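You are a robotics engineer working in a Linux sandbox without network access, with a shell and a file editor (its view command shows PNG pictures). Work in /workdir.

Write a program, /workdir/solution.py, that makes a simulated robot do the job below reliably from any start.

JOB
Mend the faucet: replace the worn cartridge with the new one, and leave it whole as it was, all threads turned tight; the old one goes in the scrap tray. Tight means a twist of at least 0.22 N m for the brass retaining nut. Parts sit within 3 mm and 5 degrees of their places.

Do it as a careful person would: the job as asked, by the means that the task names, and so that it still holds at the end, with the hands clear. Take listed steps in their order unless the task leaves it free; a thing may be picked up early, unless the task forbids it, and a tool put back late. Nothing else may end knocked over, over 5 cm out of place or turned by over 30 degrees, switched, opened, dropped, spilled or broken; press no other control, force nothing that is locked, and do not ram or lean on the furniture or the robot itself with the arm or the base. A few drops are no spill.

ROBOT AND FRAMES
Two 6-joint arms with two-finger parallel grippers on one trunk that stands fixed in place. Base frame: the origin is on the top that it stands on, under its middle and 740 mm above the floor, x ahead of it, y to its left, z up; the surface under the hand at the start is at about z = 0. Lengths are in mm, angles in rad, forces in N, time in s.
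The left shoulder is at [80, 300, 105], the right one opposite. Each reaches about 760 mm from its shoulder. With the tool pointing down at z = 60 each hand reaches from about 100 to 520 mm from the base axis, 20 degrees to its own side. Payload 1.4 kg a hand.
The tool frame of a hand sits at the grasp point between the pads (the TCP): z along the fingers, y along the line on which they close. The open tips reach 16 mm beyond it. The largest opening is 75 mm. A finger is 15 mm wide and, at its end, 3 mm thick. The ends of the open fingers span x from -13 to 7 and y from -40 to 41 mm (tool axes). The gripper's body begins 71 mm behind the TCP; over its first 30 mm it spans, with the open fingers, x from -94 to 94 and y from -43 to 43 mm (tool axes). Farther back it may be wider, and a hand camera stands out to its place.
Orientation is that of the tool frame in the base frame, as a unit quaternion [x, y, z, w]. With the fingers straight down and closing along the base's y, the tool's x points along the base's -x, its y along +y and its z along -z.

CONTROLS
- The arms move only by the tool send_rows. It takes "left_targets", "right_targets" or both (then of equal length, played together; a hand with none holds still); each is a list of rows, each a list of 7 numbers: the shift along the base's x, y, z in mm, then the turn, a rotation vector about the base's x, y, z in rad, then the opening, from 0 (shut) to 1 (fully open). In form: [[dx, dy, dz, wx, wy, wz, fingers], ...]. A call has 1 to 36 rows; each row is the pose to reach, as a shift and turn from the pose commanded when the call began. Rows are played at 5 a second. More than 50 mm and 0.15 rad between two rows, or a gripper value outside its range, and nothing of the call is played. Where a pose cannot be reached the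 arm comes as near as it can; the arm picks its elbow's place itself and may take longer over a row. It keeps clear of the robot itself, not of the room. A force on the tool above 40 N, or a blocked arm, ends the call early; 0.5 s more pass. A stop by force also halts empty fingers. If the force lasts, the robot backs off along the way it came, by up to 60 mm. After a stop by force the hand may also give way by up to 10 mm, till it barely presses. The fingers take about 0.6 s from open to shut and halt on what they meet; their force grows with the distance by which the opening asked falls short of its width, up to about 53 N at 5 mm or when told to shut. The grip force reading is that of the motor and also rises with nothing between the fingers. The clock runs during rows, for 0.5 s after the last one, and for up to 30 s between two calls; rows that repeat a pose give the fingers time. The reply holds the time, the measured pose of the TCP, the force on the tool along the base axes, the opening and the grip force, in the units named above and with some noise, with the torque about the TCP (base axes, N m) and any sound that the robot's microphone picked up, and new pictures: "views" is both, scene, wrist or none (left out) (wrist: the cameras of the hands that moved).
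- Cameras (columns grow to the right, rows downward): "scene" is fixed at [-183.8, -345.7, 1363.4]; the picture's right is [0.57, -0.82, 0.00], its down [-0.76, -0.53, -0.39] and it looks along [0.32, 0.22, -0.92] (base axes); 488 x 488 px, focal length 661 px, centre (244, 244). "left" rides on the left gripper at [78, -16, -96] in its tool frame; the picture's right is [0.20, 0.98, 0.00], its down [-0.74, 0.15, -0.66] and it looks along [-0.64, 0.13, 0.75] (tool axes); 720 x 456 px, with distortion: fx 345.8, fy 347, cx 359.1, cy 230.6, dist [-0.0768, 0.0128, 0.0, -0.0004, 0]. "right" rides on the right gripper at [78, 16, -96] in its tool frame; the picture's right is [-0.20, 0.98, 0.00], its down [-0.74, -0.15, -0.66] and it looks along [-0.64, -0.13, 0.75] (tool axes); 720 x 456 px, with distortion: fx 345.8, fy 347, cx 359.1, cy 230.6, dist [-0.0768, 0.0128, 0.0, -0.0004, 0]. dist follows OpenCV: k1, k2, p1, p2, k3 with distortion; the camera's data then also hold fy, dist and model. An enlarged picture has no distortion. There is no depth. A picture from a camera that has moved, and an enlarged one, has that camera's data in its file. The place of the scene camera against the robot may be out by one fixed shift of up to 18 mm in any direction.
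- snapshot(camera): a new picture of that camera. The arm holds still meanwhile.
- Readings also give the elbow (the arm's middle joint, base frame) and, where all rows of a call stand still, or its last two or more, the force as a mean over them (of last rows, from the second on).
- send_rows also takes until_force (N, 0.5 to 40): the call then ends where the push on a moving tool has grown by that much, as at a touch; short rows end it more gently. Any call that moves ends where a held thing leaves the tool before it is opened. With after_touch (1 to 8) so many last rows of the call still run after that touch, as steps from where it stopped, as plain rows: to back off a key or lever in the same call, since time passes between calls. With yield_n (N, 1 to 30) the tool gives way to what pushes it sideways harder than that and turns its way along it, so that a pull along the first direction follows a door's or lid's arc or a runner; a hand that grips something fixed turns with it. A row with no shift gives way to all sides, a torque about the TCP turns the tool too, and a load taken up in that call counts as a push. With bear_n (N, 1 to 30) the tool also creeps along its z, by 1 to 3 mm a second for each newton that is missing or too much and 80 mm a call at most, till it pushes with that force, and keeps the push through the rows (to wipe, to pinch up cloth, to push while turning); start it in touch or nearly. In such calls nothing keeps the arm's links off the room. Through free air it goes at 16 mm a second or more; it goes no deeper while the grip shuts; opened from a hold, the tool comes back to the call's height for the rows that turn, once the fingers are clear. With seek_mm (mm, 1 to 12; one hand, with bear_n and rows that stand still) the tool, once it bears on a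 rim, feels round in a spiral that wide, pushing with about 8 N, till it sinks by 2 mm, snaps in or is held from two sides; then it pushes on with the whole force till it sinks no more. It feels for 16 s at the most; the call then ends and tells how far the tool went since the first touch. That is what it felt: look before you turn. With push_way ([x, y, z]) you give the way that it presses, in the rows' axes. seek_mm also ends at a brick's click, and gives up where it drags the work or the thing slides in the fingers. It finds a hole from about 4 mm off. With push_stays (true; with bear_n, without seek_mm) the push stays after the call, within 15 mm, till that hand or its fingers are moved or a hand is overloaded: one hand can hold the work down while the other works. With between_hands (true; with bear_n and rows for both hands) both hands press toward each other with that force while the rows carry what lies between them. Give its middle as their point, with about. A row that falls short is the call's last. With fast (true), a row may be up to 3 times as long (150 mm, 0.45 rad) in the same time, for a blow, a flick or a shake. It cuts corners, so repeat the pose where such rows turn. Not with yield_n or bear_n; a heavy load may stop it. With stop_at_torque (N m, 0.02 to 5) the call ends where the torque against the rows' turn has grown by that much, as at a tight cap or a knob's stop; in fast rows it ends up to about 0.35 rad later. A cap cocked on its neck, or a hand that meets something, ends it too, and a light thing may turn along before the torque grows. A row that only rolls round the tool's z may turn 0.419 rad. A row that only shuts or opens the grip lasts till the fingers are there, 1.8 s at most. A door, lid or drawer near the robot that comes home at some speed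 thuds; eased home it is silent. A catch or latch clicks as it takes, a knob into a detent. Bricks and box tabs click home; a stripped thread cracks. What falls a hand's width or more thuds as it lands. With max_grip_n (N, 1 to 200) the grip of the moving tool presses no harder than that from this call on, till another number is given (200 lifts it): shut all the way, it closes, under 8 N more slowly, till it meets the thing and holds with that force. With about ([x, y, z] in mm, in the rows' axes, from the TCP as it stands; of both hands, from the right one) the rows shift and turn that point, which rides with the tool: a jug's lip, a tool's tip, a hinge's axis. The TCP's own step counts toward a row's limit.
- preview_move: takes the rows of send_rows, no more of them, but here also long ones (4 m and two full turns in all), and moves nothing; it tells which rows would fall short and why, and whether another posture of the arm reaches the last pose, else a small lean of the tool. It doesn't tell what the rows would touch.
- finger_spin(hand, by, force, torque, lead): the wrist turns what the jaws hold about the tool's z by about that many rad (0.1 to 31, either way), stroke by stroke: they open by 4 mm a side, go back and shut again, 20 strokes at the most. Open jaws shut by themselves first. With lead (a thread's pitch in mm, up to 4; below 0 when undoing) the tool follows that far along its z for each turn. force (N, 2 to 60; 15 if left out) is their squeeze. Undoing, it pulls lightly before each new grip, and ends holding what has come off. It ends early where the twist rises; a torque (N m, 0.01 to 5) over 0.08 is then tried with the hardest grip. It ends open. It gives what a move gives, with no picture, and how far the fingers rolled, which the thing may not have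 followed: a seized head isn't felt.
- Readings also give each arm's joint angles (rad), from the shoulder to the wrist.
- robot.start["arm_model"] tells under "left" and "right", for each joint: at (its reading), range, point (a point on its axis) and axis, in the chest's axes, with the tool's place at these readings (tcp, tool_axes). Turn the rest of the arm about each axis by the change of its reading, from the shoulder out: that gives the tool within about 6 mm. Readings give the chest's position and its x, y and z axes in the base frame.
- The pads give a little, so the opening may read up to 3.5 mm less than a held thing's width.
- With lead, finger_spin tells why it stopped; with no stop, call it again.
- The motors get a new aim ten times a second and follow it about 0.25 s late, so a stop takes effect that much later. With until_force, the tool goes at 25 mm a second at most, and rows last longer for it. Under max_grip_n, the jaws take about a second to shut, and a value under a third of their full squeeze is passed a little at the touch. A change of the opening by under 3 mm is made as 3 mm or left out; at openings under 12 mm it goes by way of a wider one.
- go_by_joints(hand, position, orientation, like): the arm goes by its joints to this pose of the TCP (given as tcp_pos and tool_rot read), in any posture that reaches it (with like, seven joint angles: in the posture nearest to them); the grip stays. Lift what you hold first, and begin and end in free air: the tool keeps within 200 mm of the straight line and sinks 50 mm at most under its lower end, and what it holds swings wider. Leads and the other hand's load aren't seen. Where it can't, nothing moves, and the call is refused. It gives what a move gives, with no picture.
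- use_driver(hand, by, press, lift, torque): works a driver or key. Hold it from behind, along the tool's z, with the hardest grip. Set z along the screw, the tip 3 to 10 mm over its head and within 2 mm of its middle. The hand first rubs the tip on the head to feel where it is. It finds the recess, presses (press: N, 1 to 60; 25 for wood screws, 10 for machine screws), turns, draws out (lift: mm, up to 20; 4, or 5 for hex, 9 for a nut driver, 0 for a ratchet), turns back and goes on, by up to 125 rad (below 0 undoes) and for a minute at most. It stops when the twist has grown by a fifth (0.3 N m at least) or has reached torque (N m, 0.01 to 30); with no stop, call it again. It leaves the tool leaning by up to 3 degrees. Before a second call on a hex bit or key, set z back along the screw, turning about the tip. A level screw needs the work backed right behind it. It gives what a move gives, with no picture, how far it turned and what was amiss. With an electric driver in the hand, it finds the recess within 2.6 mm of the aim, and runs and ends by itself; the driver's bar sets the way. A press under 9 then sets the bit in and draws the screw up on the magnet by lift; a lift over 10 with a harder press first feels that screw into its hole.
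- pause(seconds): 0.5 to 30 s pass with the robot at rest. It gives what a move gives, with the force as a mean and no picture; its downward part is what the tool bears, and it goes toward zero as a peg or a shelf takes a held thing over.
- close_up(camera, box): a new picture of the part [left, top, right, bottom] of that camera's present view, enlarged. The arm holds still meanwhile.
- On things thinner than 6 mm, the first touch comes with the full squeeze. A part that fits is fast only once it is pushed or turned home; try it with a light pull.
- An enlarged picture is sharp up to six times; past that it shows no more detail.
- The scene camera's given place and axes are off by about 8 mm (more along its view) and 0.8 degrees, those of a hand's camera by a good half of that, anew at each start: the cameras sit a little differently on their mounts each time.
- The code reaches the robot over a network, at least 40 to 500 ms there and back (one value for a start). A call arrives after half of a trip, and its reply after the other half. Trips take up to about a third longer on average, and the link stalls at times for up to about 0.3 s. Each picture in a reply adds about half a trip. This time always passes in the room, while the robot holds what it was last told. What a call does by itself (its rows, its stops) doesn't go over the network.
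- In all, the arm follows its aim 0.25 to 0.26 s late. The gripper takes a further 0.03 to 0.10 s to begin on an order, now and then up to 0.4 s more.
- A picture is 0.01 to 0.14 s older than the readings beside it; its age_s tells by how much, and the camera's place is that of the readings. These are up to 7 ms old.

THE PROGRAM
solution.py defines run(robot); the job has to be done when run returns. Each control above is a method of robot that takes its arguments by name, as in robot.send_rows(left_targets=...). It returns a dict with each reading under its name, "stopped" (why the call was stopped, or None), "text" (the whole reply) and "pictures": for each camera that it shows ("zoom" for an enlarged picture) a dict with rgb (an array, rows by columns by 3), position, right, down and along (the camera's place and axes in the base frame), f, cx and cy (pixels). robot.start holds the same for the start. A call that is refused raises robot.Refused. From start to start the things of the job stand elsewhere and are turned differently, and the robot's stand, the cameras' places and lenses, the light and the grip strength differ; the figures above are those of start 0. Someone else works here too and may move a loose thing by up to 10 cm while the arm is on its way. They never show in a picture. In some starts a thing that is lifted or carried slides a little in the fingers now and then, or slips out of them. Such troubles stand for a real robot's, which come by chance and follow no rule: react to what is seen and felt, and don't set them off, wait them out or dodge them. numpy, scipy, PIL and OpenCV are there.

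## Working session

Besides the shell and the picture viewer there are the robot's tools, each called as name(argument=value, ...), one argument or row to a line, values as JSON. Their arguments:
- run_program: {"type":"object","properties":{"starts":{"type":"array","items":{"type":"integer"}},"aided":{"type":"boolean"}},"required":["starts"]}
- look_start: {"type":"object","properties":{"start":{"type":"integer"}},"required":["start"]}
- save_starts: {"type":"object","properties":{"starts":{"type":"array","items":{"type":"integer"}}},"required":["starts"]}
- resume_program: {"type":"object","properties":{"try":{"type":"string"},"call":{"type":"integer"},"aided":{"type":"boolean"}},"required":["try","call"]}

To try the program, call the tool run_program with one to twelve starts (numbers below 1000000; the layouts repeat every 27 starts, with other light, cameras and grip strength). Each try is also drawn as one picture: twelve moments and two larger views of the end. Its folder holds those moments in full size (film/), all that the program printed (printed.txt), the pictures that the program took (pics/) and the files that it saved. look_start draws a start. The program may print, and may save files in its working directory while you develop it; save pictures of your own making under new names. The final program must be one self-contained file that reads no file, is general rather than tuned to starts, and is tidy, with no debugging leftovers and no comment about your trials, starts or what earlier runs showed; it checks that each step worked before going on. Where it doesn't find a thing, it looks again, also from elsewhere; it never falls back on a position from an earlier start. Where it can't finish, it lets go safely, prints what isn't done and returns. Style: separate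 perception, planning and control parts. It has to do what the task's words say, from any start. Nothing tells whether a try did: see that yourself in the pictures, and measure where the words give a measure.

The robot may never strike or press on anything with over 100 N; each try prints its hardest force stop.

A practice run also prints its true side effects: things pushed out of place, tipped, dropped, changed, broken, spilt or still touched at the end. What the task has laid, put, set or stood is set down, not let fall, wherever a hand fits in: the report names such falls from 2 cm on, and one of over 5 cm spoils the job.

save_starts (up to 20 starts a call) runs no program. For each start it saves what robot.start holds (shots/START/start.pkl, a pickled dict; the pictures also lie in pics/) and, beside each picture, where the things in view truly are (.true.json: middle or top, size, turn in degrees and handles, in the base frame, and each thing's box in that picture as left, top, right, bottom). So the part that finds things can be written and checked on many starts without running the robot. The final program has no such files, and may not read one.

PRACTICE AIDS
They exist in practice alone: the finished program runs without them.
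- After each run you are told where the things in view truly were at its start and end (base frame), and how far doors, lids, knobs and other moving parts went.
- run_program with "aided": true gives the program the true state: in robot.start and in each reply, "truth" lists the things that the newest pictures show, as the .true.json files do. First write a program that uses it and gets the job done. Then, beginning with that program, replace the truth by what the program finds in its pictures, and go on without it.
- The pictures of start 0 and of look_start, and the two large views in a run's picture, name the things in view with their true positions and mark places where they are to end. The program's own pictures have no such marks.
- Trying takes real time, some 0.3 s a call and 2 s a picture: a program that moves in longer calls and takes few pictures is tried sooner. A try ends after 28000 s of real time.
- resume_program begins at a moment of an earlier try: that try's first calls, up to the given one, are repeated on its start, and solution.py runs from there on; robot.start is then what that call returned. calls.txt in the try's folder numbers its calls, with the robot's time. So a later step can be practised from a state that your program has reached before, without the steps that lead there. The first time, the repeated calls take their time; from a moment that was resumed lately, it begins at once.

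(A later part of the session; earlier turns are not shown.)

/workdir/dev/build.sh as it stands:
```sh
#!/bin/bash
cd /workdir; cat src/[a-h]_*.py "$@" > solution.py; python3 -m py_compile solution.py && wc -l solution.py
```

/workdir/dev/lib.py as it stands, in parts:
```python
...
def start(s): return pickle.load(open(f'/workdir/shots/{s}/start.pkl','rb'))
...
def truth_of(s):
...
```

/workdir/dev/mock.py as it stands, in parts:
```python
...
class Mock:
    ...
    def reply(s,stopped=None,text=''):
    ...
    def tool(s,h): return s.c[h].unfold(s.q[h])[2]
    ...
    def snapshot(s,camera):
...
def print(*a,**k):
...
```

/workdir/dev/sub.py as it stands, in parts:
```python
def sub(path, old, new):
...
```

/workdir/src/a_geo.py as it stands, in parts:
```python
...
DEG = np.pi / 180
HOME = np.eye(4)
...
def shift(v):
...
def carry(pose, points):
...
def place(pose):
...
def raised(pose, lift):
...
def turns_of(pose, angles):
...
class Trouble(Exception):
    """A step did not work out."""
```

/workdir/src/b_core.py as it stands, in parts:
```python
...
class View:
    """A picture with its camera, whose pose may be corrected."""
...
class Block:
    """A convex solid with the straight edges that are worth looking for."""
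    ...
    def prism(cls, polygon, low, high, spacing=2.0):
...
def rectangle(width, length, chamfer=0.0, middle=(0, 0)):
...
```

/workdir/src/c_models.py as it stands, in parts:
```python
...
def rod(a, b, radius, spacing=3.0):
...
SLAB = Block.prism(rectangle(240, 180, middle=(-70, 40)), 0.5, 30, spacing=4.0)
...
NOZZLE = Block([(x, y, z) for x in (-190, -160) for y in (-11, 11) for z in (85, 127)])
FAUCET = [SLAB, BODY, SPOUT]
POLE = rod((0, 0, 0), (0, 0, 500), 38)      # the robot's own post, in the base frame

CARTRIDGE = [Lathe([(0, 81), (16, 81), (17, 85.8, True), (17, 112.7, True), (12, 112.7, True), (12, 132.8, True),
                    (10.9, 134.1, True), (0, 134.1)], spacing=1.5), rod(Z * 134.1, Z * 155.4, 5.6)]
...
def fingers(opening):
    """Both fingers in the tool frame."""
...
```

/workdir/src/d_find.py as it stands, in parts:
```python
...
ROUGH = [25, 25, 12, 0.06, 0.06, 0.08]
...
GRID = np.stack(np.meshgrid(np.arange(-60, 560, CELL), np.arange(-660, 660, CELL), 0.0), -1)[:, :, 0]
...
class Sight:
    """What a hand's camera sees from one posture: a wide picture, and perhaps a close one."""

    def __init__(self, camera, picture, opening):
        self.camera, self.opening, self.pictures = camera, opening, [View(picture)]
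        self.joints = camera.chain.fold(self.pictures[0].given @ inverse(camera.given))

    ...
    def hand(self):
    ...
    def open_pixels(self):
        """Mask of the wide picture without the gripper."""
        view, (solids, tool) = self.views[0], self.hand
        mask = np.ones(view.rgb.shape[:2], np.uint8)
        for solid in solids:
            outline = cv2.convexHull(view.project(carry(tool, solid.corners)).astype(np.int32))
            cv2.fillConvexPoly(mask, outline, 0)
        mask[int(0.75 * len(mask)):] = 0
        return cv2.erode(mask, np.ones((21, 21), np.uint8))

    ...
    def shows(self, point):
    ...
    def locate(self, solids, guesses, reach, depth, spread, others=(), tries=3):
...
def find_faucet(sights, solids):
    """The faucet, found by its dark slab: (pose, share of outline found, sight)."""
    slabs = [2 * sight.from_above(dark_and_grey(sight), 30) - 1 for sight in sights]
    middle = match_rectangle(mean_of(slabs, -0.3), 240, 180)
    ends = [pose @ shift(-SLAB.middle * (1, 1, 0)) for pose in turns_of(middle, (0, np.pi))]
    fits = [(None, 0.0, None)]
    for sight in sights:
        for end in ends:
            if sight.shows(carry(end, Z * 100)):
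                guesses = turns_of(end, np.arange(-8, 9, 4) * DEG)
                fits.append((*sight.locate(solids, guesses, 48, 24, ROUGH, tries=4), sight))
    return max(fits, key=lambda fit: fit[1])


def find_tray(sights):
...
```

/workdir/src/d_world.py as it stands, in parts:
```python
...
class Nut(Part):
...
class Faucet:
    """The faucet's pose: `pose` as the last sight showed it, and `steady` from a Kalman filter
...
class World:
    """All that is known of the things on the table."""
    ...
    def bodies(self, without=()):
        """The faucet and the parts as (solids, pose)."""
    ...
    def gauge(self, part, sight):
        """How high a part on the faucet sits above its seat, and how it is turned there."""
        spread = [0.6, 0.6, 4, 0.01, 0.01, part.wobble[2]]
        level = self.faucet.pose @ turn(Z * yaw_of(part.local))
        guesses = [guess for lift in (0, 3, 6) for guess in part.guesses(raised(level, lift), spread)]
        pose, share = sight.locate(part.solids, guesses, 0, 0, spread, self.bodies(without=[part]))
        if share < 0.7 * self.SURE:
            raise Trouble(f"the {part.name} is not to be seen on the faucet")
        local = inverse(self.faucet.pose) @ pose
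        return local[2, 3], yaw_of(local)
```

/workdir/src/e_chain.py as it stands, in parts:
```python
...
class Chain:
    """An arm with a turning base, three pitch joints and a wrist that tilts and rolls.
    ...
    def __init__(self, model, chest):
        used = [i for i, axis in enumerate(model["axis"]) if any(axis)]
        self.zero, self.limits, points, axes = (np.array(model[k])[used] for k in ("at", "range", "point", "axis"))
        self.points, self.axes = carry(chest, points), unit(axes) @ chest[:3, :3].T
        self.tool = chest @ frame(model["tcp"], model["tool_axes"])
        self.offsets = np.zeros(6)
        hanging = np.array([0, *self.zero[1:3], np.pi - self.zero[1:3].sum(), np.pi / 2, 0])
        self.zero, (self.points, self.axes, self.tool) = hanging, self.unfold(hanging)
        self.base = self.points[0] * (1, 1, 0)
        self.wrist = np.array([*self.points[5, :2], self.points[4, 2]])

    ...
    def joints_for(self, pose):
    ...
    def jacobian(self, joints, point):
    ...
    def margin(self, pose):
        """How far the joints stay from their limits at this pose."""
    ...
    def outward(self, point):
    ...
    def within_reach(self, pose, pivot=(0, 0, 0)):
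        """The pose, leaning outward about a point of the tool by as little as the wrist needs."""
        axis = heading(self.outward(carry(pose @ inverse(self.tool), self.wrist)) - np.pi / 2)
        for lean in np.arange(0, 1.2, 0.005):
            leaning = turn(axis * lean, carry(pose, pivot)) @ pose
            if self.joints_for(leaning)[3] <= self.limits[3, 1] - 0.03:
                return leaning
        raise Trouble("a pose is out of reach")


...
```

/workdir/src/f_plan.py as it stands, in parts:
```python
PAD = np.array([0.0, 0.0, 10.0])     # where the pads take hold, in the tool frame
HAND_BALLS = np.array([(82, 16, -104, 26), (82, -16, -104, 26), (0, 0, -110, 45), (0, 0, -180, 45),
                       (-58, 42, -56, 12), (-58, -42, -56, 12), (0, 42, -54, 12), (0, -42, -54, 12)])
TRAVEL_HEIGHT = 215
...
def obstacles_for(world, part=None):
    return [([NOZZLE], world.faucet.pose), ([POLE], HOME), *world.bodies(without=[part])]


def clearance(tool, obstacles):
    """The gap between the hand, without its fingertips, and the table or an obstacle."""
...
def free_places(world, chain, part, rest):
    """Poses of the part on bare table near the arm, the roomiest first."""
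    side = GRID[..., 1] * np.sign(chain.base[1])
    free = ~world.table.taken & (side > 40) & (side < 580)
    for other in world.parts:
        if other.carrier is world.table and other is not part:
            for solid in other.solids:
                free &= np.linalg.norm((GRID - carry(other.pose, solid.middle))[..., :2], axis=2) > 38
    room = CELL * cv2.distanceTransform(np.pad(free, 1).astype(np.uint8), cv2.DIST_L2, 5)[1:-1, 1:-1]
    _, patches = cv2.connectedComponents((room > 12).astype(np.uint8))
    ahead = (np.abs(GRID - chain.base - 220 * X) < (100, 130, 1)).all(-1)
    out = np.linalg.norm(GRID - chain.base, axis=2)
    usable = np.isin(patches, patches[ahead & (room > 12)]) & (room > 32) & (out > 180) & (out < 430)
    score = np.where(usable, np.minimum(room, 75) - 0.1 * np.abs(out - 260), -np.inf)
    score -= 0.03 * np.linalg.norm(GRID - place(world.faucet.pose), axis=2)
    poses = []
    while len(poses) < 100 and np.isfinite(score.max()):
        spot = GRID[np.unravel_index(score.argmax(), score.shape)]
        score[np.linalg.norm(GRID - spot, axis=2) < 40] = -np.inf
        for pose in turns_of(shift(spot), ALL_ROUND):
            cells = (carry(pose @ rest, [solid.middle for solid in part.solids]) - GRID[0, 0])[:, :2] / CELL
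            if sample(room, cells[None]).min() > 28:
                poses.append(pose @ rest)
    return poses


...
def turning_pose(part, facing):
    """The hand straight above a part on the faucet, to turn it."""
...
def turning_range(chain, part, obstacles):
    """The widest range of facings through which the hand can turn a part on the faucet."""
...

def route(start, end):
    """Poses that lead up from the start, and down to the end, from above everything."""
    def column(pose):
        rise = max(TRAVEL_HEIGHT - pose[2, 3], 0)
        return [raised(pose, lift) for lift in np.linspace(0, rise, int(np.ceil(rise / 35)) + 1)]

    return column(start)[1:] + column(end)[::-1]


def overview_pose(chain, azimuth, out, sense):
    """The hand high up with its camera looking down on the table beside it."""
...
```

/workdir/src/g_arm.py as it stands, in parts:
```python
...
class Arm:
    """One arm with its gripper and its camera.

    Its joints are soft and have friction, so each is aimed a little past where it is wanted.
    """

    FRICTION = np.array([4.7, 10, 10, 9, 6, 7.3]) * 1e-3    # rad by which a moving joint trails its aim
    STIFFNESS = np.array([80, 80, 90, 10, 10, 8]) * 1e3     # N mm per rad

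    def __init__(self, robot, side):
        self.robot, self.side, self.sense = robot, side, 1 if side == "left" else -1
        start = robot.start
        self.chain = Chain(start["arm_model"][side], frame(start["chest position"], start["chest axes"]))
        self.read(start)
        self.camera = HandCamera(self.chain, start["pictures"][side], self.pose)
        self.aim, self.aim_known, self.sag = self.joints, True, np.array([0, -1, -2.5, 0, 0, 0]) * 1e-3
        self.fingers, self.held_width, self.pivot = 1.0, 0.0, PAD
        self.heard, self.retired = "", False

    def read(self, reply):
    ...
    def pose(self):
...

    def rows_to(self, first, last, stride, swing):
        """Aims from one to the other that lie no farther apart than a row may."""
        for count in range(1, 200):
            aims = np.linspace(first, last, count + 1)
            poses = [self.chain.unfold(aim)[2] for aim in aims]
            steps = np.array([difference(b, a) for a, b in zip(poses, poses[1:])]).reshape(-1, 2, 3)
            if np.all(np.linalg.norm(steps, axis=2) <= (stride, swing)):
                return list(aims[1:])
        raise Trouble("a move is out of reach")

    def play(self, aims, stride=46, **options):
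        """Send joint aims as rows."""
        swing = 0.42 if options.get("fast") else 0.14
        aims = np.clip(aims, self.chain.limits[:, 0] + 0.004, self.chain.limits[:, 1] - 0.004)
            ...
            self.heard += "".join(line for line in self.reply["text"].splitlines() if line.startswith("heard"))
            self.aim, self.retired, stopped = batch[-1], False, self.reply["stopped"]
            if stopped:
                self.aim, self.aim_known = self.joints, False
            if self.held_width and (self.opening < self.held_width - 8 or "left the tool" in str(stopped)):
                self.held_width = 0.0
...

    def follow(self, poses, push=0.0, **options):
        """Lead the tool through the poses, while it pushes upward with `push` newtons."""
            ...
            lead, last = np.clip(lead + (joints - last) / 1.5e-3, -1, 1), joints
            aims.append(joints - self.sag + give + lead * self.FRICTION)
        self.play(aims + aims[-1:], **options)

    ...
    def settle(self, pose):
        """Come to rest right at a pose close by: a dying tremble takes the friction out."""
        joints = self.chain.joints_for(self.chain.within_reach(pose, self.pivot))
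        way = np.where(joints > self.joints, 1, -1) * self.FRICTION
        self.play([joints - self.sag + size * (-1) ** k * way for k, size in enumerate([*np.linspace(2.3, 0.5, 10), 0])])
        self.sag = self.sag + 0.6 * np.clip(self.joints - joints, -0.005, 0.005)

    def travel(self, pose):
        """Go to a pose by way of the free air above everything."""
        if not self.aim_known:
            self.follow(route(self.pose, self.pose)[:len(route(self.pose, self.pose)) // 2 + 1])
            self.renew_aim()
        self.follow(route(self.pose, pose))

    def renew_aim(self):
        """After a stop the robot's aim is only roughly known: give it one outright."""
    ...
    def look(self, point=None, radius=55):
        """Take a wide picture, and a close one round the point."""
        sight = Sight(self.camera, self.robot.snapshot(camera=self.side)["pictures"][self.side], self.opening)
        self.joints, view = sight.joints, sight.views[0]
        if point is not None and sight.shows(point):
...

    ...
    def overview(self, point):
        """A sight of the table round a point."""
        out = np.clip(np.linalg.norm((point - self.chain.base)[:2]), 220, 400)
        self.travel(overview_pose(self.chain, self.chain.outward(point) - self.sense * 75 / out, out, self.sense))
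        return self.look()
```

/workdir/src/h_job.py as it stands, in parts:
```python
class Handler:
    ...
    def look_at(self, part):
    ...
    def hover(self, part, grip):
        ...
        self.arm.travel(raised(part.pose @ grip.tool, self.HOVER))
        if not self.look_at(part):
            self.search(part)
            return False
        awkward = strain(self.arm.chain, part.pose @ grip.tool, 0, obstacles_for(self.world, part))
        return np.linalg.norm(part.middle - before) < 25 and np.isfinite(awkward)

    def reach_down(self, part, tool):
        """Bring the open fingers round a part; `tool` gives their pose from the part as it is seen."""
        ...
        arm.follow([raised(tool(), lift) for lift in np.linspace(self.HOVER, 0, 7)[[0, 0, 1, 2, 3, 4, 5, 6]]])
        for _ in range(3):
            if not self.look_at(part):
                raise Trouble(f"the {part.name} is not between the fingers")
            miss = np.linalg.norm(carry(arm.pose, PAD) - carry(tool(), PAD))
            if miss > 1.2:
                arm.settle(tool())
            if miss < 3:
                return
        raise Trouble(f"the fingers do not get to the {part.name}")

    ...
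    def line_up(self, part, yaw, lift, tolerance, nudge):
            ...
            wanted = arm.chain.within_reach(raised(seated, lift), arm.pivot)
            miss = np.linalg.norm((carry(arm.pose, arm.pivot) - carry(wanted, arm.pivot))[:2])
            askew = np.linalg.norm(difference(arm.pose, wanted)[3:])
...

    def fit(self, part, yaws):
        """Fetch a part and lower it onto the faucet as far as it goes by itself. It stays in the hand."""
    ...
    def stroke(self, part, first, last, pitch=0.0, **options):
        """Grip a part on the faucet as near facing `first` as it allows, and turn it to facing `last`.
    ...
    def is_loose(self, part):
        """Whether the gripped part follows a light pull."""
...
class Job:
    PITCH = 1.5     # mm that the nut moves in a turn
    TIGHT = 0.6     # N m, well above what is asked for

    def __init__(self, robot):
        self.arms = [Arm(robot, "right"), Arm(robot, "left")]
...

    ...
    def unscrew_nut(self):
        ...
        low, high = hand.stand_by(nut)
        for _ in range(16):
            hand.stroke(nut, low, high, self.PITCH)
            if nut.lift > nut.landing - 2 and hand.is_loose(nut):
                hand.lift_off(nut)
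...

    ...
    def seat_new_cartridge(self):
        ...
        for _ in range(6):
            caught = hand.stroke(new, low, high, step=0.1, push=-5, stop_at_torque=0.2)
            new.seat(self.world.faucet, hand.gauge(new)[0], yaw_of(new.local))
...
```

```bash
cd /workdir; cat dev/sub.py; cat > /tmp/e.py <<'E'
exec(open('/workdir/dev/sub.py').read())
sub('c_models.py','''POLE = rod((0, 0, 0), (0, 0, 500), 38)      # the robot's own post, in the base frame
''','''POLE = rod((0, 0, 0), (0, 0, 500), 38)          # the robot's own post
PEDESTAL = rod((0, 0, 0), (0, 0, 150), 64)      # the foot of an arm
''')
sub('f_plan.py','''HAND_BALLS = np.array([(82, 16, -104, 26), (82, -16, -104, 26), (0, 0, -110, 45), (0, 0, -180, 45),
                       (-58, 42, -56, 12), (-58, -42, -56, 12), (0, 42, -54, 12), (0, -42, -54, 12)])''',
'''HAND_BALLS = np.array([(x, side * y, z, radius) for side in (1, -1) for x, y, z, radius in [
    (82, 16, -104, 26), (0, 0, -110, 45), (0, 0, -180, 45), (0, 42, -54, 12), (-58, 42, -56, 12),
    (-45, 18, -88, 18), (-77, 18, -88, 18)]])''')
sub('f_plan.py','''    return [([NOZZLE], world.faucet.pose), ([POLE], HOME), *world.bodies(without=[part])]''',
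'''    robot = [([POLE], HOME)] + [([PEDESTAL], shift(chain.base)) for chain in world.faucet.chains]
    return robot + [([NOZZLE], world.faucet.pose)] + world.bodies(without=[part])''')
sub('f_plan.py','''(room > 32) & (out > 180) & (out < 430)
    score = np.where(usable, np.minimum(room, 75) - 0.1 * np.abs(out - 260), -np.inf)
    score -= 0.03 * np.linalg.norm(GRID - place(world.faucet.pose), axis=2)''','''(room > 32) & (out > 185) & (out < 430)
    score = np.where(usable, np.minimum(room, 65) - 0.1 * np.abs(out - 260), -np.inf)
    score -= 0.2 * np.maximum(side - 380, 0) + 0.2 * np.maximum(200 - GRID[..., 0], 0)''')
sub('f_plan.py','''def route(start, end):
    """Poses that lead up from the start, and down to the end, from above everything."""
    def column(pose):
        rise = max(TRAVEL_HEIGHT - pose[2, 3], 0)
        return [raised(pose, lift) for lift in np.linspace(0, rise, int(np.ceil(rise / 35)) + 1)]

    return column(start)[1:] + column(end)[::-1]
''','''def way_up(pose):
    """Poses from this one straight up into the free air above everything."""
    rise = max(TRAVEL_HEIGHT - pose[2, 3], 0)
    return [raised(pose, lift) for lift in np.linspace(0, rise, int(np.ceil(rise / 35)) + 1)]
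''')
sub('g_arm.py','''    FRICTION = np.array([4.7, 10, 10, 9, 6, 7.3]) * 1e-3    # rad by which a moving joint trails its aim
''','''    FRICTION = np.array([4.8, 6, 9.5, 10, 7.5, 7.3]) * 1e-3     # rad by which a moving joint trails its aim,
    FRICTION_PER_MM = np.array([0, 0.021, 0, 0, 0, 0]) * 1e-3   # and more for each mm that the arm reaches out
''')
sub('g_arm.py','''self.joints, True, np.array([0, -1, -2.5, 0, 0, 0]) * 1e-3''','''self.joints, False, np.zeros(6)''')
sub('g_arm.py','''    def rows_to(self''','''    def friction(self, pose):
        return self.FRICTION + self.FRICTION_PER_MM * np.linalg.norm((place(pose) - self.chain.base)[:2])

    def miss(self, pose):
        """The way from where the pivot is to where it would be at this pose."""
        return carry(pose, self.pivot) - carry(self.pose, self.pivot)

    def rows_to(self''')
sub('g_arm.py','''            self.aim, self.retired, stopped = batch[-1], False, self.reply["stopped"]
''','''            self.aim, self.retired = batch[-1], False
            stopped = self.reply["stopped"] or "out of reach" in self.reply["text"] and "a pose is out of reach"
''')
sub('g_arm.py','''(self.opening < self.held_width - 8 or''','''(self.opening < 4 or''')
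sub('g_arm.py','''lead * self.FRICTION)''','''lead * self.friction(pose))''')
sub('g_arm.py','''        way = np.where(joints > self.joints, 1, -1) * self.FRICTION
        self.play([joints - self.sag + size * (-1) ** k * way for k, size in enumerate([*np.linspace(2.3, 0.5, 10), 0])])
        self.sag = self.sag + 0.6 * np.clip(self.joints - joints, -0.005, 0.005)
''','''        way = np.where(joints > self.joints, 1, -1) * self.friction(pose)
        self.play([joints - self.sag + size * way for size in np.repeat([1.6, -1.4, 1.2, -1, 0.8, -0.5, 0], 2)[:-1]])
        slope, miss = self.chain.jacobian(joints, carry(pose, self.pivot))[:3], self.miss(pose)
        self.sag = np.clip(self.sag - 0.7 * np.linalg.pinv(slope) @ np.clip(miss, -3, 3), -0.008, 0.008)
''')
sub('g_arm.py','''            self.follow(route(self.pose, self.pose)[:len(route(self.pose, self.pose)) // 2 + 1])
            self.renew_aim()
        self.follow(route(self.pose, pose))''','''            self.follow(way_up(self.pose))
            self.renew_aim()
        self.follow(way_up(self.pose)[1:] + way_up(pose)[::-1])''')
sub('g_arm.py','''        sight = Sight(self.camera, self.robot.snapshot(camera=self.side)["pictures"][self.side], self.opening)
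''','''        picture = self.robot.snapshot(camera=self.side)["pictures"][self.side]
        sight = Sight(self.camera, picture, self.opening, loaded=self.held_width > 0)
''')
sub('g_arm.py','''        """A sight of the table round a point."""
        out = np.clip(np.linalg.norm((point - self.chain.base)[:2]), 220, 400)
        self.travel(overview_pose(self.chain, self.chain.outward(point) - self.sense * 75 / out, out, self.sense))''',
'''        """A sight of the table that shows the point beside the fingers."""
        out = np.clip(np.linalg.norm((point - self.chain.base)[:2]) + 90, 220, 400)
        self.travel(overview_pose(self.chain, self.chain.outward(point) - self.sense * 30 / out, out, self.sense))''')
sub('d_find.py','''    def __init__(self, camera, picture, opening):
        self.camera, self.opening, self.pictures = camera, opening, [View(picture)]''','''    LOAD = Block.prism(rectangle(70, 40), -30, 65)      # the room that a held part may take up

    def __init__(self, camera, picture, opening, loaded=False):
        self.camera, self.opening, self.loaded, self.pictures = camera, opening, loaded, [View(picture)]''')
sub('d_find.py','''        for solid in solids:
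            outline =''','''        for solid in solids + [self.LOAD] * self.loaded:
            outline =''')
sub('d_find.py','''    ends = [pose @ shift(-SLAB.middle * (1, 1, 0)) for pose in turns_of(middle, (0, np.pi))]
    fits = [(None, 0.0, None)]
    for sight in sights:
        for end in ends:
            if sight.shows(carry(end, Z * 100)):
                guesses = turns_of(end, np.arange(-8, 9, 4) * DEG)
                fits.append((*sight.locate(solids, guesses, 48, 24, ROUGH, tries=4), sight))
    return max(fits, key=lambda fit: fit[1])''','''    fits = [(None, 0.0, None)]
    for yaws in ((0, 180), (90, 270), (20, 200, -20, 160), (70, 250, 110, 290)):
        for slab in turns_of(middle, np.array(yaws) * DEG):
            guesses = [pose @ shift(-SLAB.middle * (1, 1, 0)) for pose in turns_of(slab, np.arange(-8, 9, 4) * DEG)]
            fits += [(*sight.locate(solids, guesses, 48, 24, ROUGH, tries=4), sight)
                     for sight in sights if sight.shows(carry(guesses[2], Z * 100))]
        if max(fit[1] for fit in fits) > 0.6:
            break
    return max(fits, key=lambda fit: fit[1])''')
sub('d_world.py','''spread = [0.6, 0.6, 4, 0.01, 0.01, part.wobble[2]]''','''spread = [0.1, 0.1, 4, 0.005, 0.005, part.wobble[2]]''')
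sub('h_job.py','''        for _ in range(3):
            if not self.look_at(part):
                raise Trouble(f"the {part.name} is not between the fingers")
            miss = np.linalg.norm(carry(arm.pose, PAD) - carry(tool(), PAD))
            if miss > 1.2:
                arm.settle(tool())
            if miss < 3:
                return
        raise''','''        if not self.look_at(part):
            raise Trouble(f"the {part.name} is not between the fingers")
        for tolerance in (1.3, 1.8, 2.5, 4):
            if np.linalg.norm(arm.miss(tool())) < tolerance:
                return
            arm.settle(tool())
        raise''')
sub('h_job.py','''np.linalg.norm((carry(arm.pose, arm.pivot) - carry(wanted, arm.pivot))[:2])''','''np.linalg.norm(arm.miss(wanted)[:2])''')
sub('h_job.py','''            hand.stroke(nut, low, high, self.PITCH)
            if nut.lift > nut.landing - 2 and hand.is_loose(nut):''','''            careful = dict(step=0.13, stop_at_torque=0.35) if nut.lift > nut.landing - 2 else {}
            caught = hand.stroke(nut, low, high, self.PITCH, **careful)
            if (caught or nut.lift > nut.landing - 1) and hand.is_loose(nut):''')
sub('h_job.py','''            caught = hand.stroke(new, low''','''            hand.stroke(new, low''')
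E
python3 /tmp/e.py; cat dev/mocks.sh; sed -n 1,200p dev/mock.py
```

```text
def sub(path, old, new):
    path='/workdir/src/'+path
    s=open(path).read(); assert s.count(old)==1,(path,old,s.count(old)); open(path,'w').write(s.replace(old,new))
cd /workdir;(python3 dev/mock.py $(seq 0 13) > /tmp/m1.txt 2>&1 &  python3 dev/mock.py $(seq 14 26) > /tmp/m2.txt 2>&1; wait); cat /tmp/m1.txt /tmp/m2.txt | sed 's/np.float64//' | grep -v Stopped | uniq | cut -c1-160
import sys
exec(open('/workdir/dev/lib.py').read())
class Refused(Exception): pass
class Mock:
    Refused=Refused
    def __init__(s,n,seed=0):
        s.start=start(n);s.T=T=truth_of(n);s.F=F=T['F'];s.rng=rng=np.random.default_rng(n+seed*100);s.t=0;s.calls=0;s.pics=0;s.mingap=(1e9,'')
        s.c={h:Chain(s.start['arm_model'][h],shift([0,0,105])) for h in('left','right')}
        s.cmd={h:tool_of(s.start,h) for h in s.c};s.q={h:s.c[h].fold(s.cmd[h]) for h in s.c};s.open={h:75. for h in s.c};s.held={h:None for h in s.c};s.tw=0
        s.mount={h:inverse(s.cmd[h])@View(s.start['pictures'][h]).given for h in s.c}
        c=T['new cartridge'];a=rng.uniform(0,6.28)
        C=shift(c['centre'])@turn(Z*a)@turn(Y*c['tilt']*DEG)@shift(-Z*116.5)
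        s.P=dict(lever=F.copy(),dome=F.copy(),nut=F@turn(Z*rng.uniform(0,6)),worn=F.copy(),new=C);s.spin=rng.uniform(0,6.28)
        s.K=dict(lever=Lever,dome=Dome,nut=Nut,worn=Cartridge,new=Cartridge);s.turns=4.;s.snapped={'lever','dome','worn'}
        t=T['scrap tray'];s.tray=shift(np.array(t['centre'])*[1,1,0])@turn(Z*t['yaw']*DEG)
    def taken(s):
        m=np.zeros(GRID.shape[:2],bool)
        def rect(p,a,b): m[np.all(np.abs(carry(inverse(p),GRID)[...,:2])<(a/2+10,b/2+10),-1)]=True
        rect(s.tray,110,150);rect(s.F@shift([-70,40,0]),260,200);rect(s.P['new']@shift(Z*116)*np.array([[0,0,0,1]]*4)+np.diag([1,1,1,0]),80,80)
        for k,a,b in(('spare part board',90,90),('leaflet',420,193)):
            if k in s.T: rect(shift(s.T[k]['centre'])@turn(Z*s.T[k]['yaw']*DEG),a,b)
        m|=(GRID[...,1]>490)|(GRID[...,1]<-550)|(GRID[...,0]<100)
        return m
    def reply(s,stopped=None,text=''):
        r=dict(t=s.t,stopped=stopped,text=text,pictures={})
        for h,c in s.c.items():
            p=c.unfold(s.q[h])[2];r[h+'_tcp_pos']=place(p);r[h+'_tool_rot']=Rotation.from_matrix(p[:3,:3]).as_quat();r[h+'_opening']=s.open[h];r[h+'_torque']=[0,0,s.tw];r[h+'_joint angles']=[0]*7;r[h+'_ft_force']=[0]*3;r[h+'_gripper_force']=0
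        return r
    def tool(s,h): return s.c[h].unfold(s.q[h])[2]
    def go_by_joints(s,hand,position,orientation,like):
        s.cmd[hand]=frame(position,Rotation.from_quat(orientation).as_matrix().T);s.q[hand]=s.c[hand].fold(s.cmd[hand]);s.calls+=1;s.t+=1;return s.reply()
    def send_rows(s,views,fast=False,stop_at_torque=None,**k):
        (key,rows),=k.items();h=key.split('_')[0];c=s.c[h];o=s.cmd[h];s.calls+=1;s.t+=.9;text='';assert len(rows)<=36;prev=o
        for row in rows:
            s.t+=.2;s.cmd[h]=p=moved(o,np.array(row[:6]));d=difference(p,prev);prev=p
            assert np.linalg.norm(d[:3])<=50*(1+2*fast) and np.linalg.norm(d[3:])<=.15*(1+2*fast),d
            a=c.fold(p)+np.array([0,-1,-2.5,0,0,0])*1e-3;assert np.isfinite(a).all()
            old=s.tool(h);s.q[h]=np.clip(s.q[h],a-Arm.FRICTION,a+Arm.FRICTION);tool=s.tool(h);s.tw=0
            if row[6]>0 and s.held[h]:
                n=s.held[h][0];s.held[h]=None
                if n=='nut' and s.turns<=0 and np.linalg.norm(place(inverse(s.F)@s.P[n]))<9: s.P[n]=raised(s.F@turn(Z*yaw_of(inverse(s.F)@s.P[n])),6)
            if row[6]>0: s.open[h]=row[6]*75
            elif not s.held[h]:
                s.open[h]=0;s.t+=.6
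                for n in s.P:
                    x=carry(inverse(s.P[n])@tool,PAD);K=s.K[n]
                    if np.hypot(*x[:2])<5 and (K.tips+2<x[2]<K.tips+12 or(K is Cartridge and 95<x[2]<107)):
                        s.held[h]=(n,inverse(tool)@s.P[n]);s.open[h]=K.width if x[2]>110 else 32.6
                        if n=='nut':
                            e=wrap(facing_of(tool)-yaw_of(s.P[n])-np.pi/6,np.pi/3)
                            if abs(e)>.2: print('   nut gripped off flats',e);s.open[h]=36
                        break
            if s.held[h]:
                n,g=s.held[h];K=s.K[n];new=tool@g;L=inverse(s.F)@new;L0=inverse(s.F)@s.P[n];dz=0;stop=False;da=wrap(yaw_of(L)-yaw_of(L0));cut=0
                on=np.hypot(*carry(L0,Z*125)[:2])<8 and L[2,3]<K.gates[0]-7
                if on:
                    lift=carry(L,Z*125)[2]-125
                    if n=='nut':
                        if s.turns>0 or(lift<6.5 and da<-.05):
                            s.turns=max(s.turns-da/2/np.pi,0);dz=6-1.5*s.turns-lift if s.turns>0 else 0
                            if s.turns>4.0001: cut=(s.turns-4)*2*np.pi;s.turns=4.
                        else: dz=max(6-lift,0)
                    else:
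                        if n=='new':
                            s.spin+=da
                            if n not in s.snapped and abs(wrap(s.spin))<6*DEG and lift<3: s.snapped.add(n)
                            if n in s.snapped and wrap(s.spin)>4*DEG: cut=4*DEG-wrap(s.spin);s.spin=4*DEG
                        elif lift<-20 and n not in s.snapped: s.snapped.add(n);text='heard: snap'
                        if lift>6: s.snapped.discard(n)
                        dz=max((0 if n in s.snapped else K.landing)-lift,0)
                else:
                    low=min(carry(new,[[0,0,-K.rest[2,3]],[0,0,110] if K is Cartridge else [0,0,150]])[:,2]-[0 if tilt_of(new)<.5 else 17,17 if K is Cartridge else -99]) if n!='lever' else carry(new,[0,-18,144])[2]
                    dz=max((4 if np.linalg.norm(place(new)[:2]-place(s.tray)[:2])<80 else 0)-low,0)
                if dz or cut:
                    if on: tool=s.F@raised(turn(Z*(yaw_of(L)+cut)),lift+dz)@inverse(g) if np.isfinite(c.fold(s.F@raised(turn(Z*(yaw_of(L)+cut)),lift+dz)@inverse(g))).all() else tool
                    else: tool=raised(tool,dz)
                    s.q[h]=c.fold(tool);s.tw=8*cut
                s.P[n]=tool@g
                if stop_at_torque and abs(s.tw)>stop_at_torque: s.cmd[h]=tool;return s.reply('the torque grew')
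            obs=[([NOZZLE]+FAUCET,s.F),([POLE],HOME)]+[(s.K[n].solids,s.P[n]) for n in s.P]
            g=clearance(s.tool(h),obs)
            if g<s.mingap[0]: s.mingap=(round(g,1),STEP[0])
        return s.reply(text=text)
    def snapshot(s,camera):
        s.pics+=1;s.t+=.6;p=s.tool(camera)@s.mount[camera];d=dict(s.start['pictures'][camera]);d.update(position=place(p),right=p[:3,0],down=p[:3,1],along=p[:3,2]);return dict(pictures={camera:d})
    def close_up(s,camera,box): return dict(pictures=dict(zoom=s.snapshot(camera)['pictures'][camera]))
STEP=['']
def fake_locate(self,solids,guesses,reach,depth,spread,others=(),tries=3):
    if SLAB in solids: return M.F,.8
    g=guesses[0];mid=middle_of(solids)
    d,n=min((np.linalg.norm(carry(M.P[n],mid)-carry(g,mid)),n) for n in M.P if M.K[n].solids is solids)
    if d>reach+depth+8: return g,.1
    p=M.P[n]
    if n=='nut': e=yaw_of(inverse(p)@g);p=p@turn(Z*(e-wrap(e,np.pi/3)))
    elif n!='lever': p=p@turn(Z*yaw_of(inverse(p)@g))
    return p,.8
Sight.locate=fake_locate;HandCamera.calibrate=lambda *a:None
find_faucet=lambda sights,solids:(M.F,.8,sights[4]);find_tray=lambda sights:M.tray;clutter=lambda s:M.taken();find_cartridge=lambda s:(M.P['new'],.8,None)
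_att=Job.attempt
def att(self,step):
    STEP[0]=[n for n,_ in self.steps()][att.i];att.i+=1;return _att(self,step)
Job.attempt=att
_print=print
def print(*a,**k):
    if not str(a[0]).startswith('Done'): _print('  ',STEP[0],':',*a,**k)
_take=Handler.take
def take(self,part,grip):
    G.append(f"{self.arm.side[0]}{part.name[0]}{round(grip.cost/DEG)}/{round(self.arm.joints[5]/DEG)}");return _take(self,part,grip)
Handler.take=take
if __name__=='__main__':
  for n in map(int,sys.argv[1:]):
    M=Mock(n);att.i=0;G=[];t=time.time();run(M)
    _print(n,'%.0fs'%(time.time()-t),'t=%.0f'%M.t,M.calls,M.pics,M.mingap,'turns %.1f spin %.0f'%(M.turns,wrap(M.spin)/DEG),len(M.snapped),' '.join(G),flush=True)
```

```bash
cd /workdir; sed -i 's/np.clip(s.q\[h\],a-Arm.FRICTION,a+Arm.FRICTION)/np.clip(s.q[h],a-Arm.FRICTION-300*Arm.FRICTION_PER_MM,a+Arm.FRICTION+300*Arm.FRICTION_PER_MM)/' dev/mock.py; bash dev/mocks.sh | cut -c1-130
```

```text
0 6s t=634 238 104 ((22.6), 'put the dome on') turns 4.0 spin 0 3 rl8/9 rd0/-4 lw25/6 rn8/-1 rn4/-2 rd0/3 rl8/32
1 7s t=621 234 100 ((18.8), 'seat the new cartridge') turns 4.0 spin 0 3 ll8/0 ld0/5 lw8/5 rn12/-6 ln4/-36 ld0/6 ll8/-29
2 5s t=591 224 96 ((22.1), 'put the dome on') turns 4.0 spin 0 3 rl12/6 rd4/6 lw8/1 rn8/5 rn8/7 rd4/-1 rl12/3
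3 7s t=677 251 116 ((22.5), 'put the dome on') turns 4.0 spin 0 3 rn90/-17 rn54/93 rl8/36 rd0/-5 lw20/-1 rn8/-2 rn4/4 rd0/6 rl8/7
4 7s t=656 245 116 ((23.8), 'put the dome on') turns 4.0 spin 0 3 rn90/15 rn54/89 rl8/6 rd0/5 lw20/-2 rn8/5 rn4/4 rd0/0 rl8/5
5 6s t=599 225 96 ((24.7), 'put the dome on') turns 4.0 spin 0 3 rl12/0 rd8/0 lw12/-2 rn12/4 rn8/54 rd8/3 rl12/3
6 7s t=634 237 108 ((19.1), 'put the nut on') turns 4.0 spin 0 3 rn54/-65 rl12/-55 rd0/3 lw12/5 rn8/-1 rn4/-1 rd0/5 rl12/1
Traceback (most recent call last):
  File "/workdir/dev/mock.py", line 112, in <module>
    M=Mock(n);att.i=0;G=[];t=time.time();run(M)
                                         ~~~^^^
  File "/workdir/src/h_job.py", line 432, in run
    job.attempt(steps[0][1])
    ~~~~~~~~~~~^^^^^^^^^^^^^
  File "/workdir/dev/mock.py", line 101, in att
    STEP[0]=[n for n,_ in self.steps()][att.i];att.i+=1;return _att(self,step)
                                                               ~~~~^^^^^^^^^^^
  File "/workdir/src/h_job.py", line 403, in attempt
    return step()
  File "/workdir/src/h_job.py", line 338, in scrap_worn_cartridge
    way = find_tray_again()
  File "/workdir/src/h_job.py", line 329, in find_tray_again
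    tray = find_tray([hand.arm.overview(place(world.tray))])
                      ~~~~~~~~~~~~~~~~~^^^^^^^^^^^^^^^^^^^
  File "/workdir/src/g_arm.py", line 181, in overview
    self.travel(overview_pose(self.chain, self.chain.outward(point) - self.sense * 30 / out, out, self.sense))
    ~~~~~~~~~~~^^^^^^^^^^^^^^^^^^^^^^^^^^^^^^^^^^^^^^^^^^^^^^^^^^^^^^^^^^^^^^^^^^^^^^^^^^^^^^^^^^^^^^^^^^^^^^^
  File "/workdir/src/g_arm.py", line 113, in travel
    self.follow(way_up(self.pose)[1:] + way_up(pose)[::-1])
    ~~~~~~~~~~~^^^^^^^^^^^^^^^^^^^^^^^^^^^^^^^^^^^^^^^^^^^^
  File "/workdir/src/g_arm.py", line 91, in follow
    self.play(aims + aims[-1:], **options)
    ~~~~~~~~~^^^^^^^^^^^^^^^^^^^^^^^^^^^^^
  File "/workdir/src/g_arm.py", line 70, in play
    self.read(self.robot.send_rows(**{f"{self.side}_targets": rows}, views="none", **options))
              ~~~~~~~~~~~~~~~~~~~~^^^^^^^^^^^^^^^^^^^^^^^^^^^^^^^^^^^^^^^^^^^^^^^^^^^^^^^^^^^
  File "/workdir/dev/mock.py", line 37, in send_rows
    a=c.fold(p)+np.array([0,-1,-2.5,0,0,0])*1e-3;assert np.isfinite(a).all()
                                                        ~~~~~~~~~~~~~~~~~~^^
AssertionError
14 6s t=658 242 112 ((22.6), 'put the dome on') turns 4.0 spin 0 3 rn90/50 rn54/102 ll12/40 ld8/-4 lw8/-4 rn12/-36 ln8/-3 ld8/5 ll
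15 6s t=646 244 108 ((23.7), 'put the dome on') turns 4.0 spin 0 3 rn54/-104 rl8/1 rd4/1 lw16/-5 rn8/-5 rn8/-5 rd4/-5 rl8/-1
16 5s t=603 227 100 ((21.9), 'put the dome on') turns 4.0 spin 0 3 rl12/40 rd4/-3 lw12/7 rn8/27 rn8/-1 rd4/6 rl12/3
17 6s t=594 223 100 ((23.7), 'put the dome on') turns 4.0 spin 0 3 rl8/1 rd0/5 lw20/5 rn8/3 rn4/-4 rd0/5 rl8/2
   unscrew the nut : Trouble: the nut does not come loose.
   tighten the nut : Trouble: the nut does not get tight.
18 7s t=840 397 110 ((13.8), 'tighten the nut') turns 4.0 spin 0 3 ll8/2 ld0/6 lw8/7 rn12/-1 ln4/2 ld0/4 ll8/-6
19 6s t=618 232 99 ((22.6), 'put the dome on') turns 4.0 spin 0 3 ll8/13 ld4/0 lw8/0 rn12/-8 ln8/64 ld4/-5 ll12/21
20 7s t=660 246 110 ((2.7), 'stand the new cartridge up') turns 4.0 spin 0 3 rn54/102 rl8/-3 rd0/-3 lw16/2 rn8/-8 rn4/2 rd0/3 rl8/
21 5s t=579 220 96 ((22.5), 'put the dome on') turns 4.0 spin 0 3 ll12/41 ld8/-3 lw12/-3 rn12/-8 ln8/-2 ld8/-1 ll12/4
22 5s t=614 231 100 ((24.5), 'take the dome off') turns 4.0 spin 0 3 rl12/-1 rd4/3 lw12/-2 rn8/-8 rn8/-2 rd4/-6 rl12/-3
23 5s t=616 232 100 ((20.4), 'tighten the nut') turns 4.0 spin 0 3 rl8/-37 rd0/4 lw12/5 rn8/0 rn4/-5 rd0/-3 rl8/5
24 5s t=596 225 102 ((23.3), 'put the dome on') turns 4.0 spin 0 3 rl12/18 rd4/3 lw25/0 rn8/3 rn8/8 rd4/1 rl12/-3
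25 5s t=612 234 101 ((22.1), 'put the dome on') turns 4.0 spin 0 3 rl12/37 rd0/-5 lw16/-6 rn8/5 rn4/-6 rd0/-5 rl12/-2
26 6s t=614 234 102 ((22.1), 'put the dome on') turns 4.0 spin 0 3 rl8/-4 rd4/-4 lw30/8 rn8/2 rn4/-6 rd4/1 rl8/13
```

```bash
cd /workdir; cat > dev/t26.py <<'E'
exec(open('/workdir/dev/lib.py').read())
class W: pass
for n in range(27):
    st=start(n);F=truth_of(n)['F'];cs=[Chain(st['arm_model'][h],shift(Z*105)) for h in('right','left')]
    w=World.__new__(World);w.faucet=Faucet(cs,F);w.nut=Nut('nut',w.faucet);w.parts=[w.nut]
    c=min(cs,key=lambda c:np.linalg.norm(c.base-place(F)));o=c.outward(place(F))
    lo,hi=turning_range(c,w.nut,obstacles_for(w,w.nut))
    fs=o+np.arange(-105,106,15)*DEG
    print(n,'r %.0f'%np.linalg.norm(c.base-place(F)),round((lo-o)/DEG),round((hi-o)/DEG),'mingap %.0f'%min(clearance(turning_pose(w.nut,f),obstacles_for(w,w.nut)) for f in fs),'margin %.2f'%min(c.margin(turning_pose(w.nut,f)) for f in fs),end=' | ' if n%2==0 else '\n')
first,upper,fore,last=(complex(x,-z) for x,_,z in np.diff([*c.points[:4],c.wrist],axis=0));print('straight j3',c.zero[2]-np.angle(fore/upper))
print([round(clearance(turning_pose(w.nut,f),[o_])) for o_ in obstacles_for(w,w.nut) for f in fs[:1]])
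E
python3 dev/t26.py
```

```text
0 r 193 -105 105 mingap 60 margin 0.11 | 1 r 242 -105 105 mingap 19 margin 0.15
2 r 334 -105 105 mingap 60 margin 0.07 | 3 r 256 -105 105 mingap 61 margin 0.15
4 r 236 -105 105 mingap 60 margin 0.15 | 5 r 342 -105 105 mingap 60 margin 0.05
6 r 257 -105 105 mingap 21 margin 0.15 | 7 r 194 -105 105 mingap 60 margin 0.11
8 r 301 -105 105 mingap 59 margin 0.12 | 9 r 170 -105 105 mingap 47 margin 0.07
10 r 285 -105 105 mingap 60 margin 0.14 | 11 r 305 -105 105 mingap 60 margin 0.11
12 r 308 -105 105 mingap 60 margin 0.11 | 13 r 181 -105 105 mingap 57 margin 0.09
14 r 341 -105 105 mingap 61 margin 0.06 | 15 r 313 -105 105 mingap 60 margin 0.10
16 r 290 -105 105 mingap 28 margin 0.13 | 17 r 258 -105 105 mingap 60 margin 0.15
18 r 252 -55 60 mingap -3 margin 0.15 | 19 r 301 -105 105 mingap 49 margin 0.12
20 r 265 -105 105 mingap 60 margin 0.15 | 21 r 344 -105 105 mingap 61 margin 0.05
22 r 329 -105 105 mingap 60 margin 0.08 | 23 r 239 -105 105 mingap 21 margin 0.15
24 r 185 -105 105 mingap 60 margin 0.09 | 25 r 230 -105 105 mingap 43 margin 0.14
26 r 292 -105 105 mingap 60 margin 0.13 | straight j3 0.2397285816085577
[182, 164, 182, 91, 60]
```

```bash
cd /workdir; cat > /tmp/e.py <<'E'
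exec(open('/workdir/dev/sub.py').read())
sub('e_chain.py','''        self.offsets = np.zeros(6)
''','''        self.offsets = np.zeros(6)
        self.limits[2, 0] = 0.5     # the elbow stays bent
''')
sub('e_chain.py','''by as little as the wrist needs."""''','''by as little as wrist and elbow need."""''')
sub('e_chain.py','''            if self.joints_for(leaning)[3] <= self.limits[3, 1] - 0.03:
''','''            elbow, wrist = self.joints_for(leaning)[2:4]
            if elbow >= self.limits[2, 0] + 0.03 and wrist <= self.limits[3, 1] - 0.03:
''')
sub('h_job.py','''        for _ in range(16):
            careful''','''        for _ in range(self.MOST_STROKES):
            careful''')
sub('h_job.py','''        for _ in range(16):
            caught = hand.stroke(nut, high''','''        for _ in range(self.MOST_STROKES):
            caught = hand.stroke(nut, high''')
sub('h_job.py','''    TIGHT = 0.6     # N m, well above what is asked for
''','''    TIGHT = 0.6     # N m, well above what is asked for
    MOST_STROKES = 32
''')
E
python3 /tmp/e.py; bash dev/mocks.sh | cut -c1-130 | grep -v "turns 4.0 spin 0 3" ; grep -c "turns 4.0 spin 0 3" /tmp/m1.txt /tmp/m2.txt; grep -h "^7 \|^9 \|^18 " /tmp/m1.txt /tmp/m2.txt
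```

```text
/tmp/m1.txt:14
/tmp/m2.txt:13
7 6s t=629 236 110 (np.float64(24.3), 'take the dome off') turns 4.0 spin 0 3 rn54/-83 rl8/4 rd0/3 lw30/0 rn8/-1 rn4/-5 rd0/-11 rl8/33
9 7s t=686 254 118 (np.float64(3.9), 'stand the new cartridge up') turns 4.0 spin 0 3 rn90/37 rn54/102 rl12/21 rd4/-6 lw35/-3 rn8/-43 rn8/-9 rd4/5 rl12/7
18 6s t=819 389 102 (np.float64(13.9), 'tighten the nut') turns 4.0 spin 0 3 ll8/2 ld0/6 lw8/7 rn12/-1 ln4/2 ld0/4 ll8/-6
```

```bash
cd /workdir; echo '{}' > dev/cfg.json; dev/build.sh dev/dbg.py
```

```text
1756 solution.py
```

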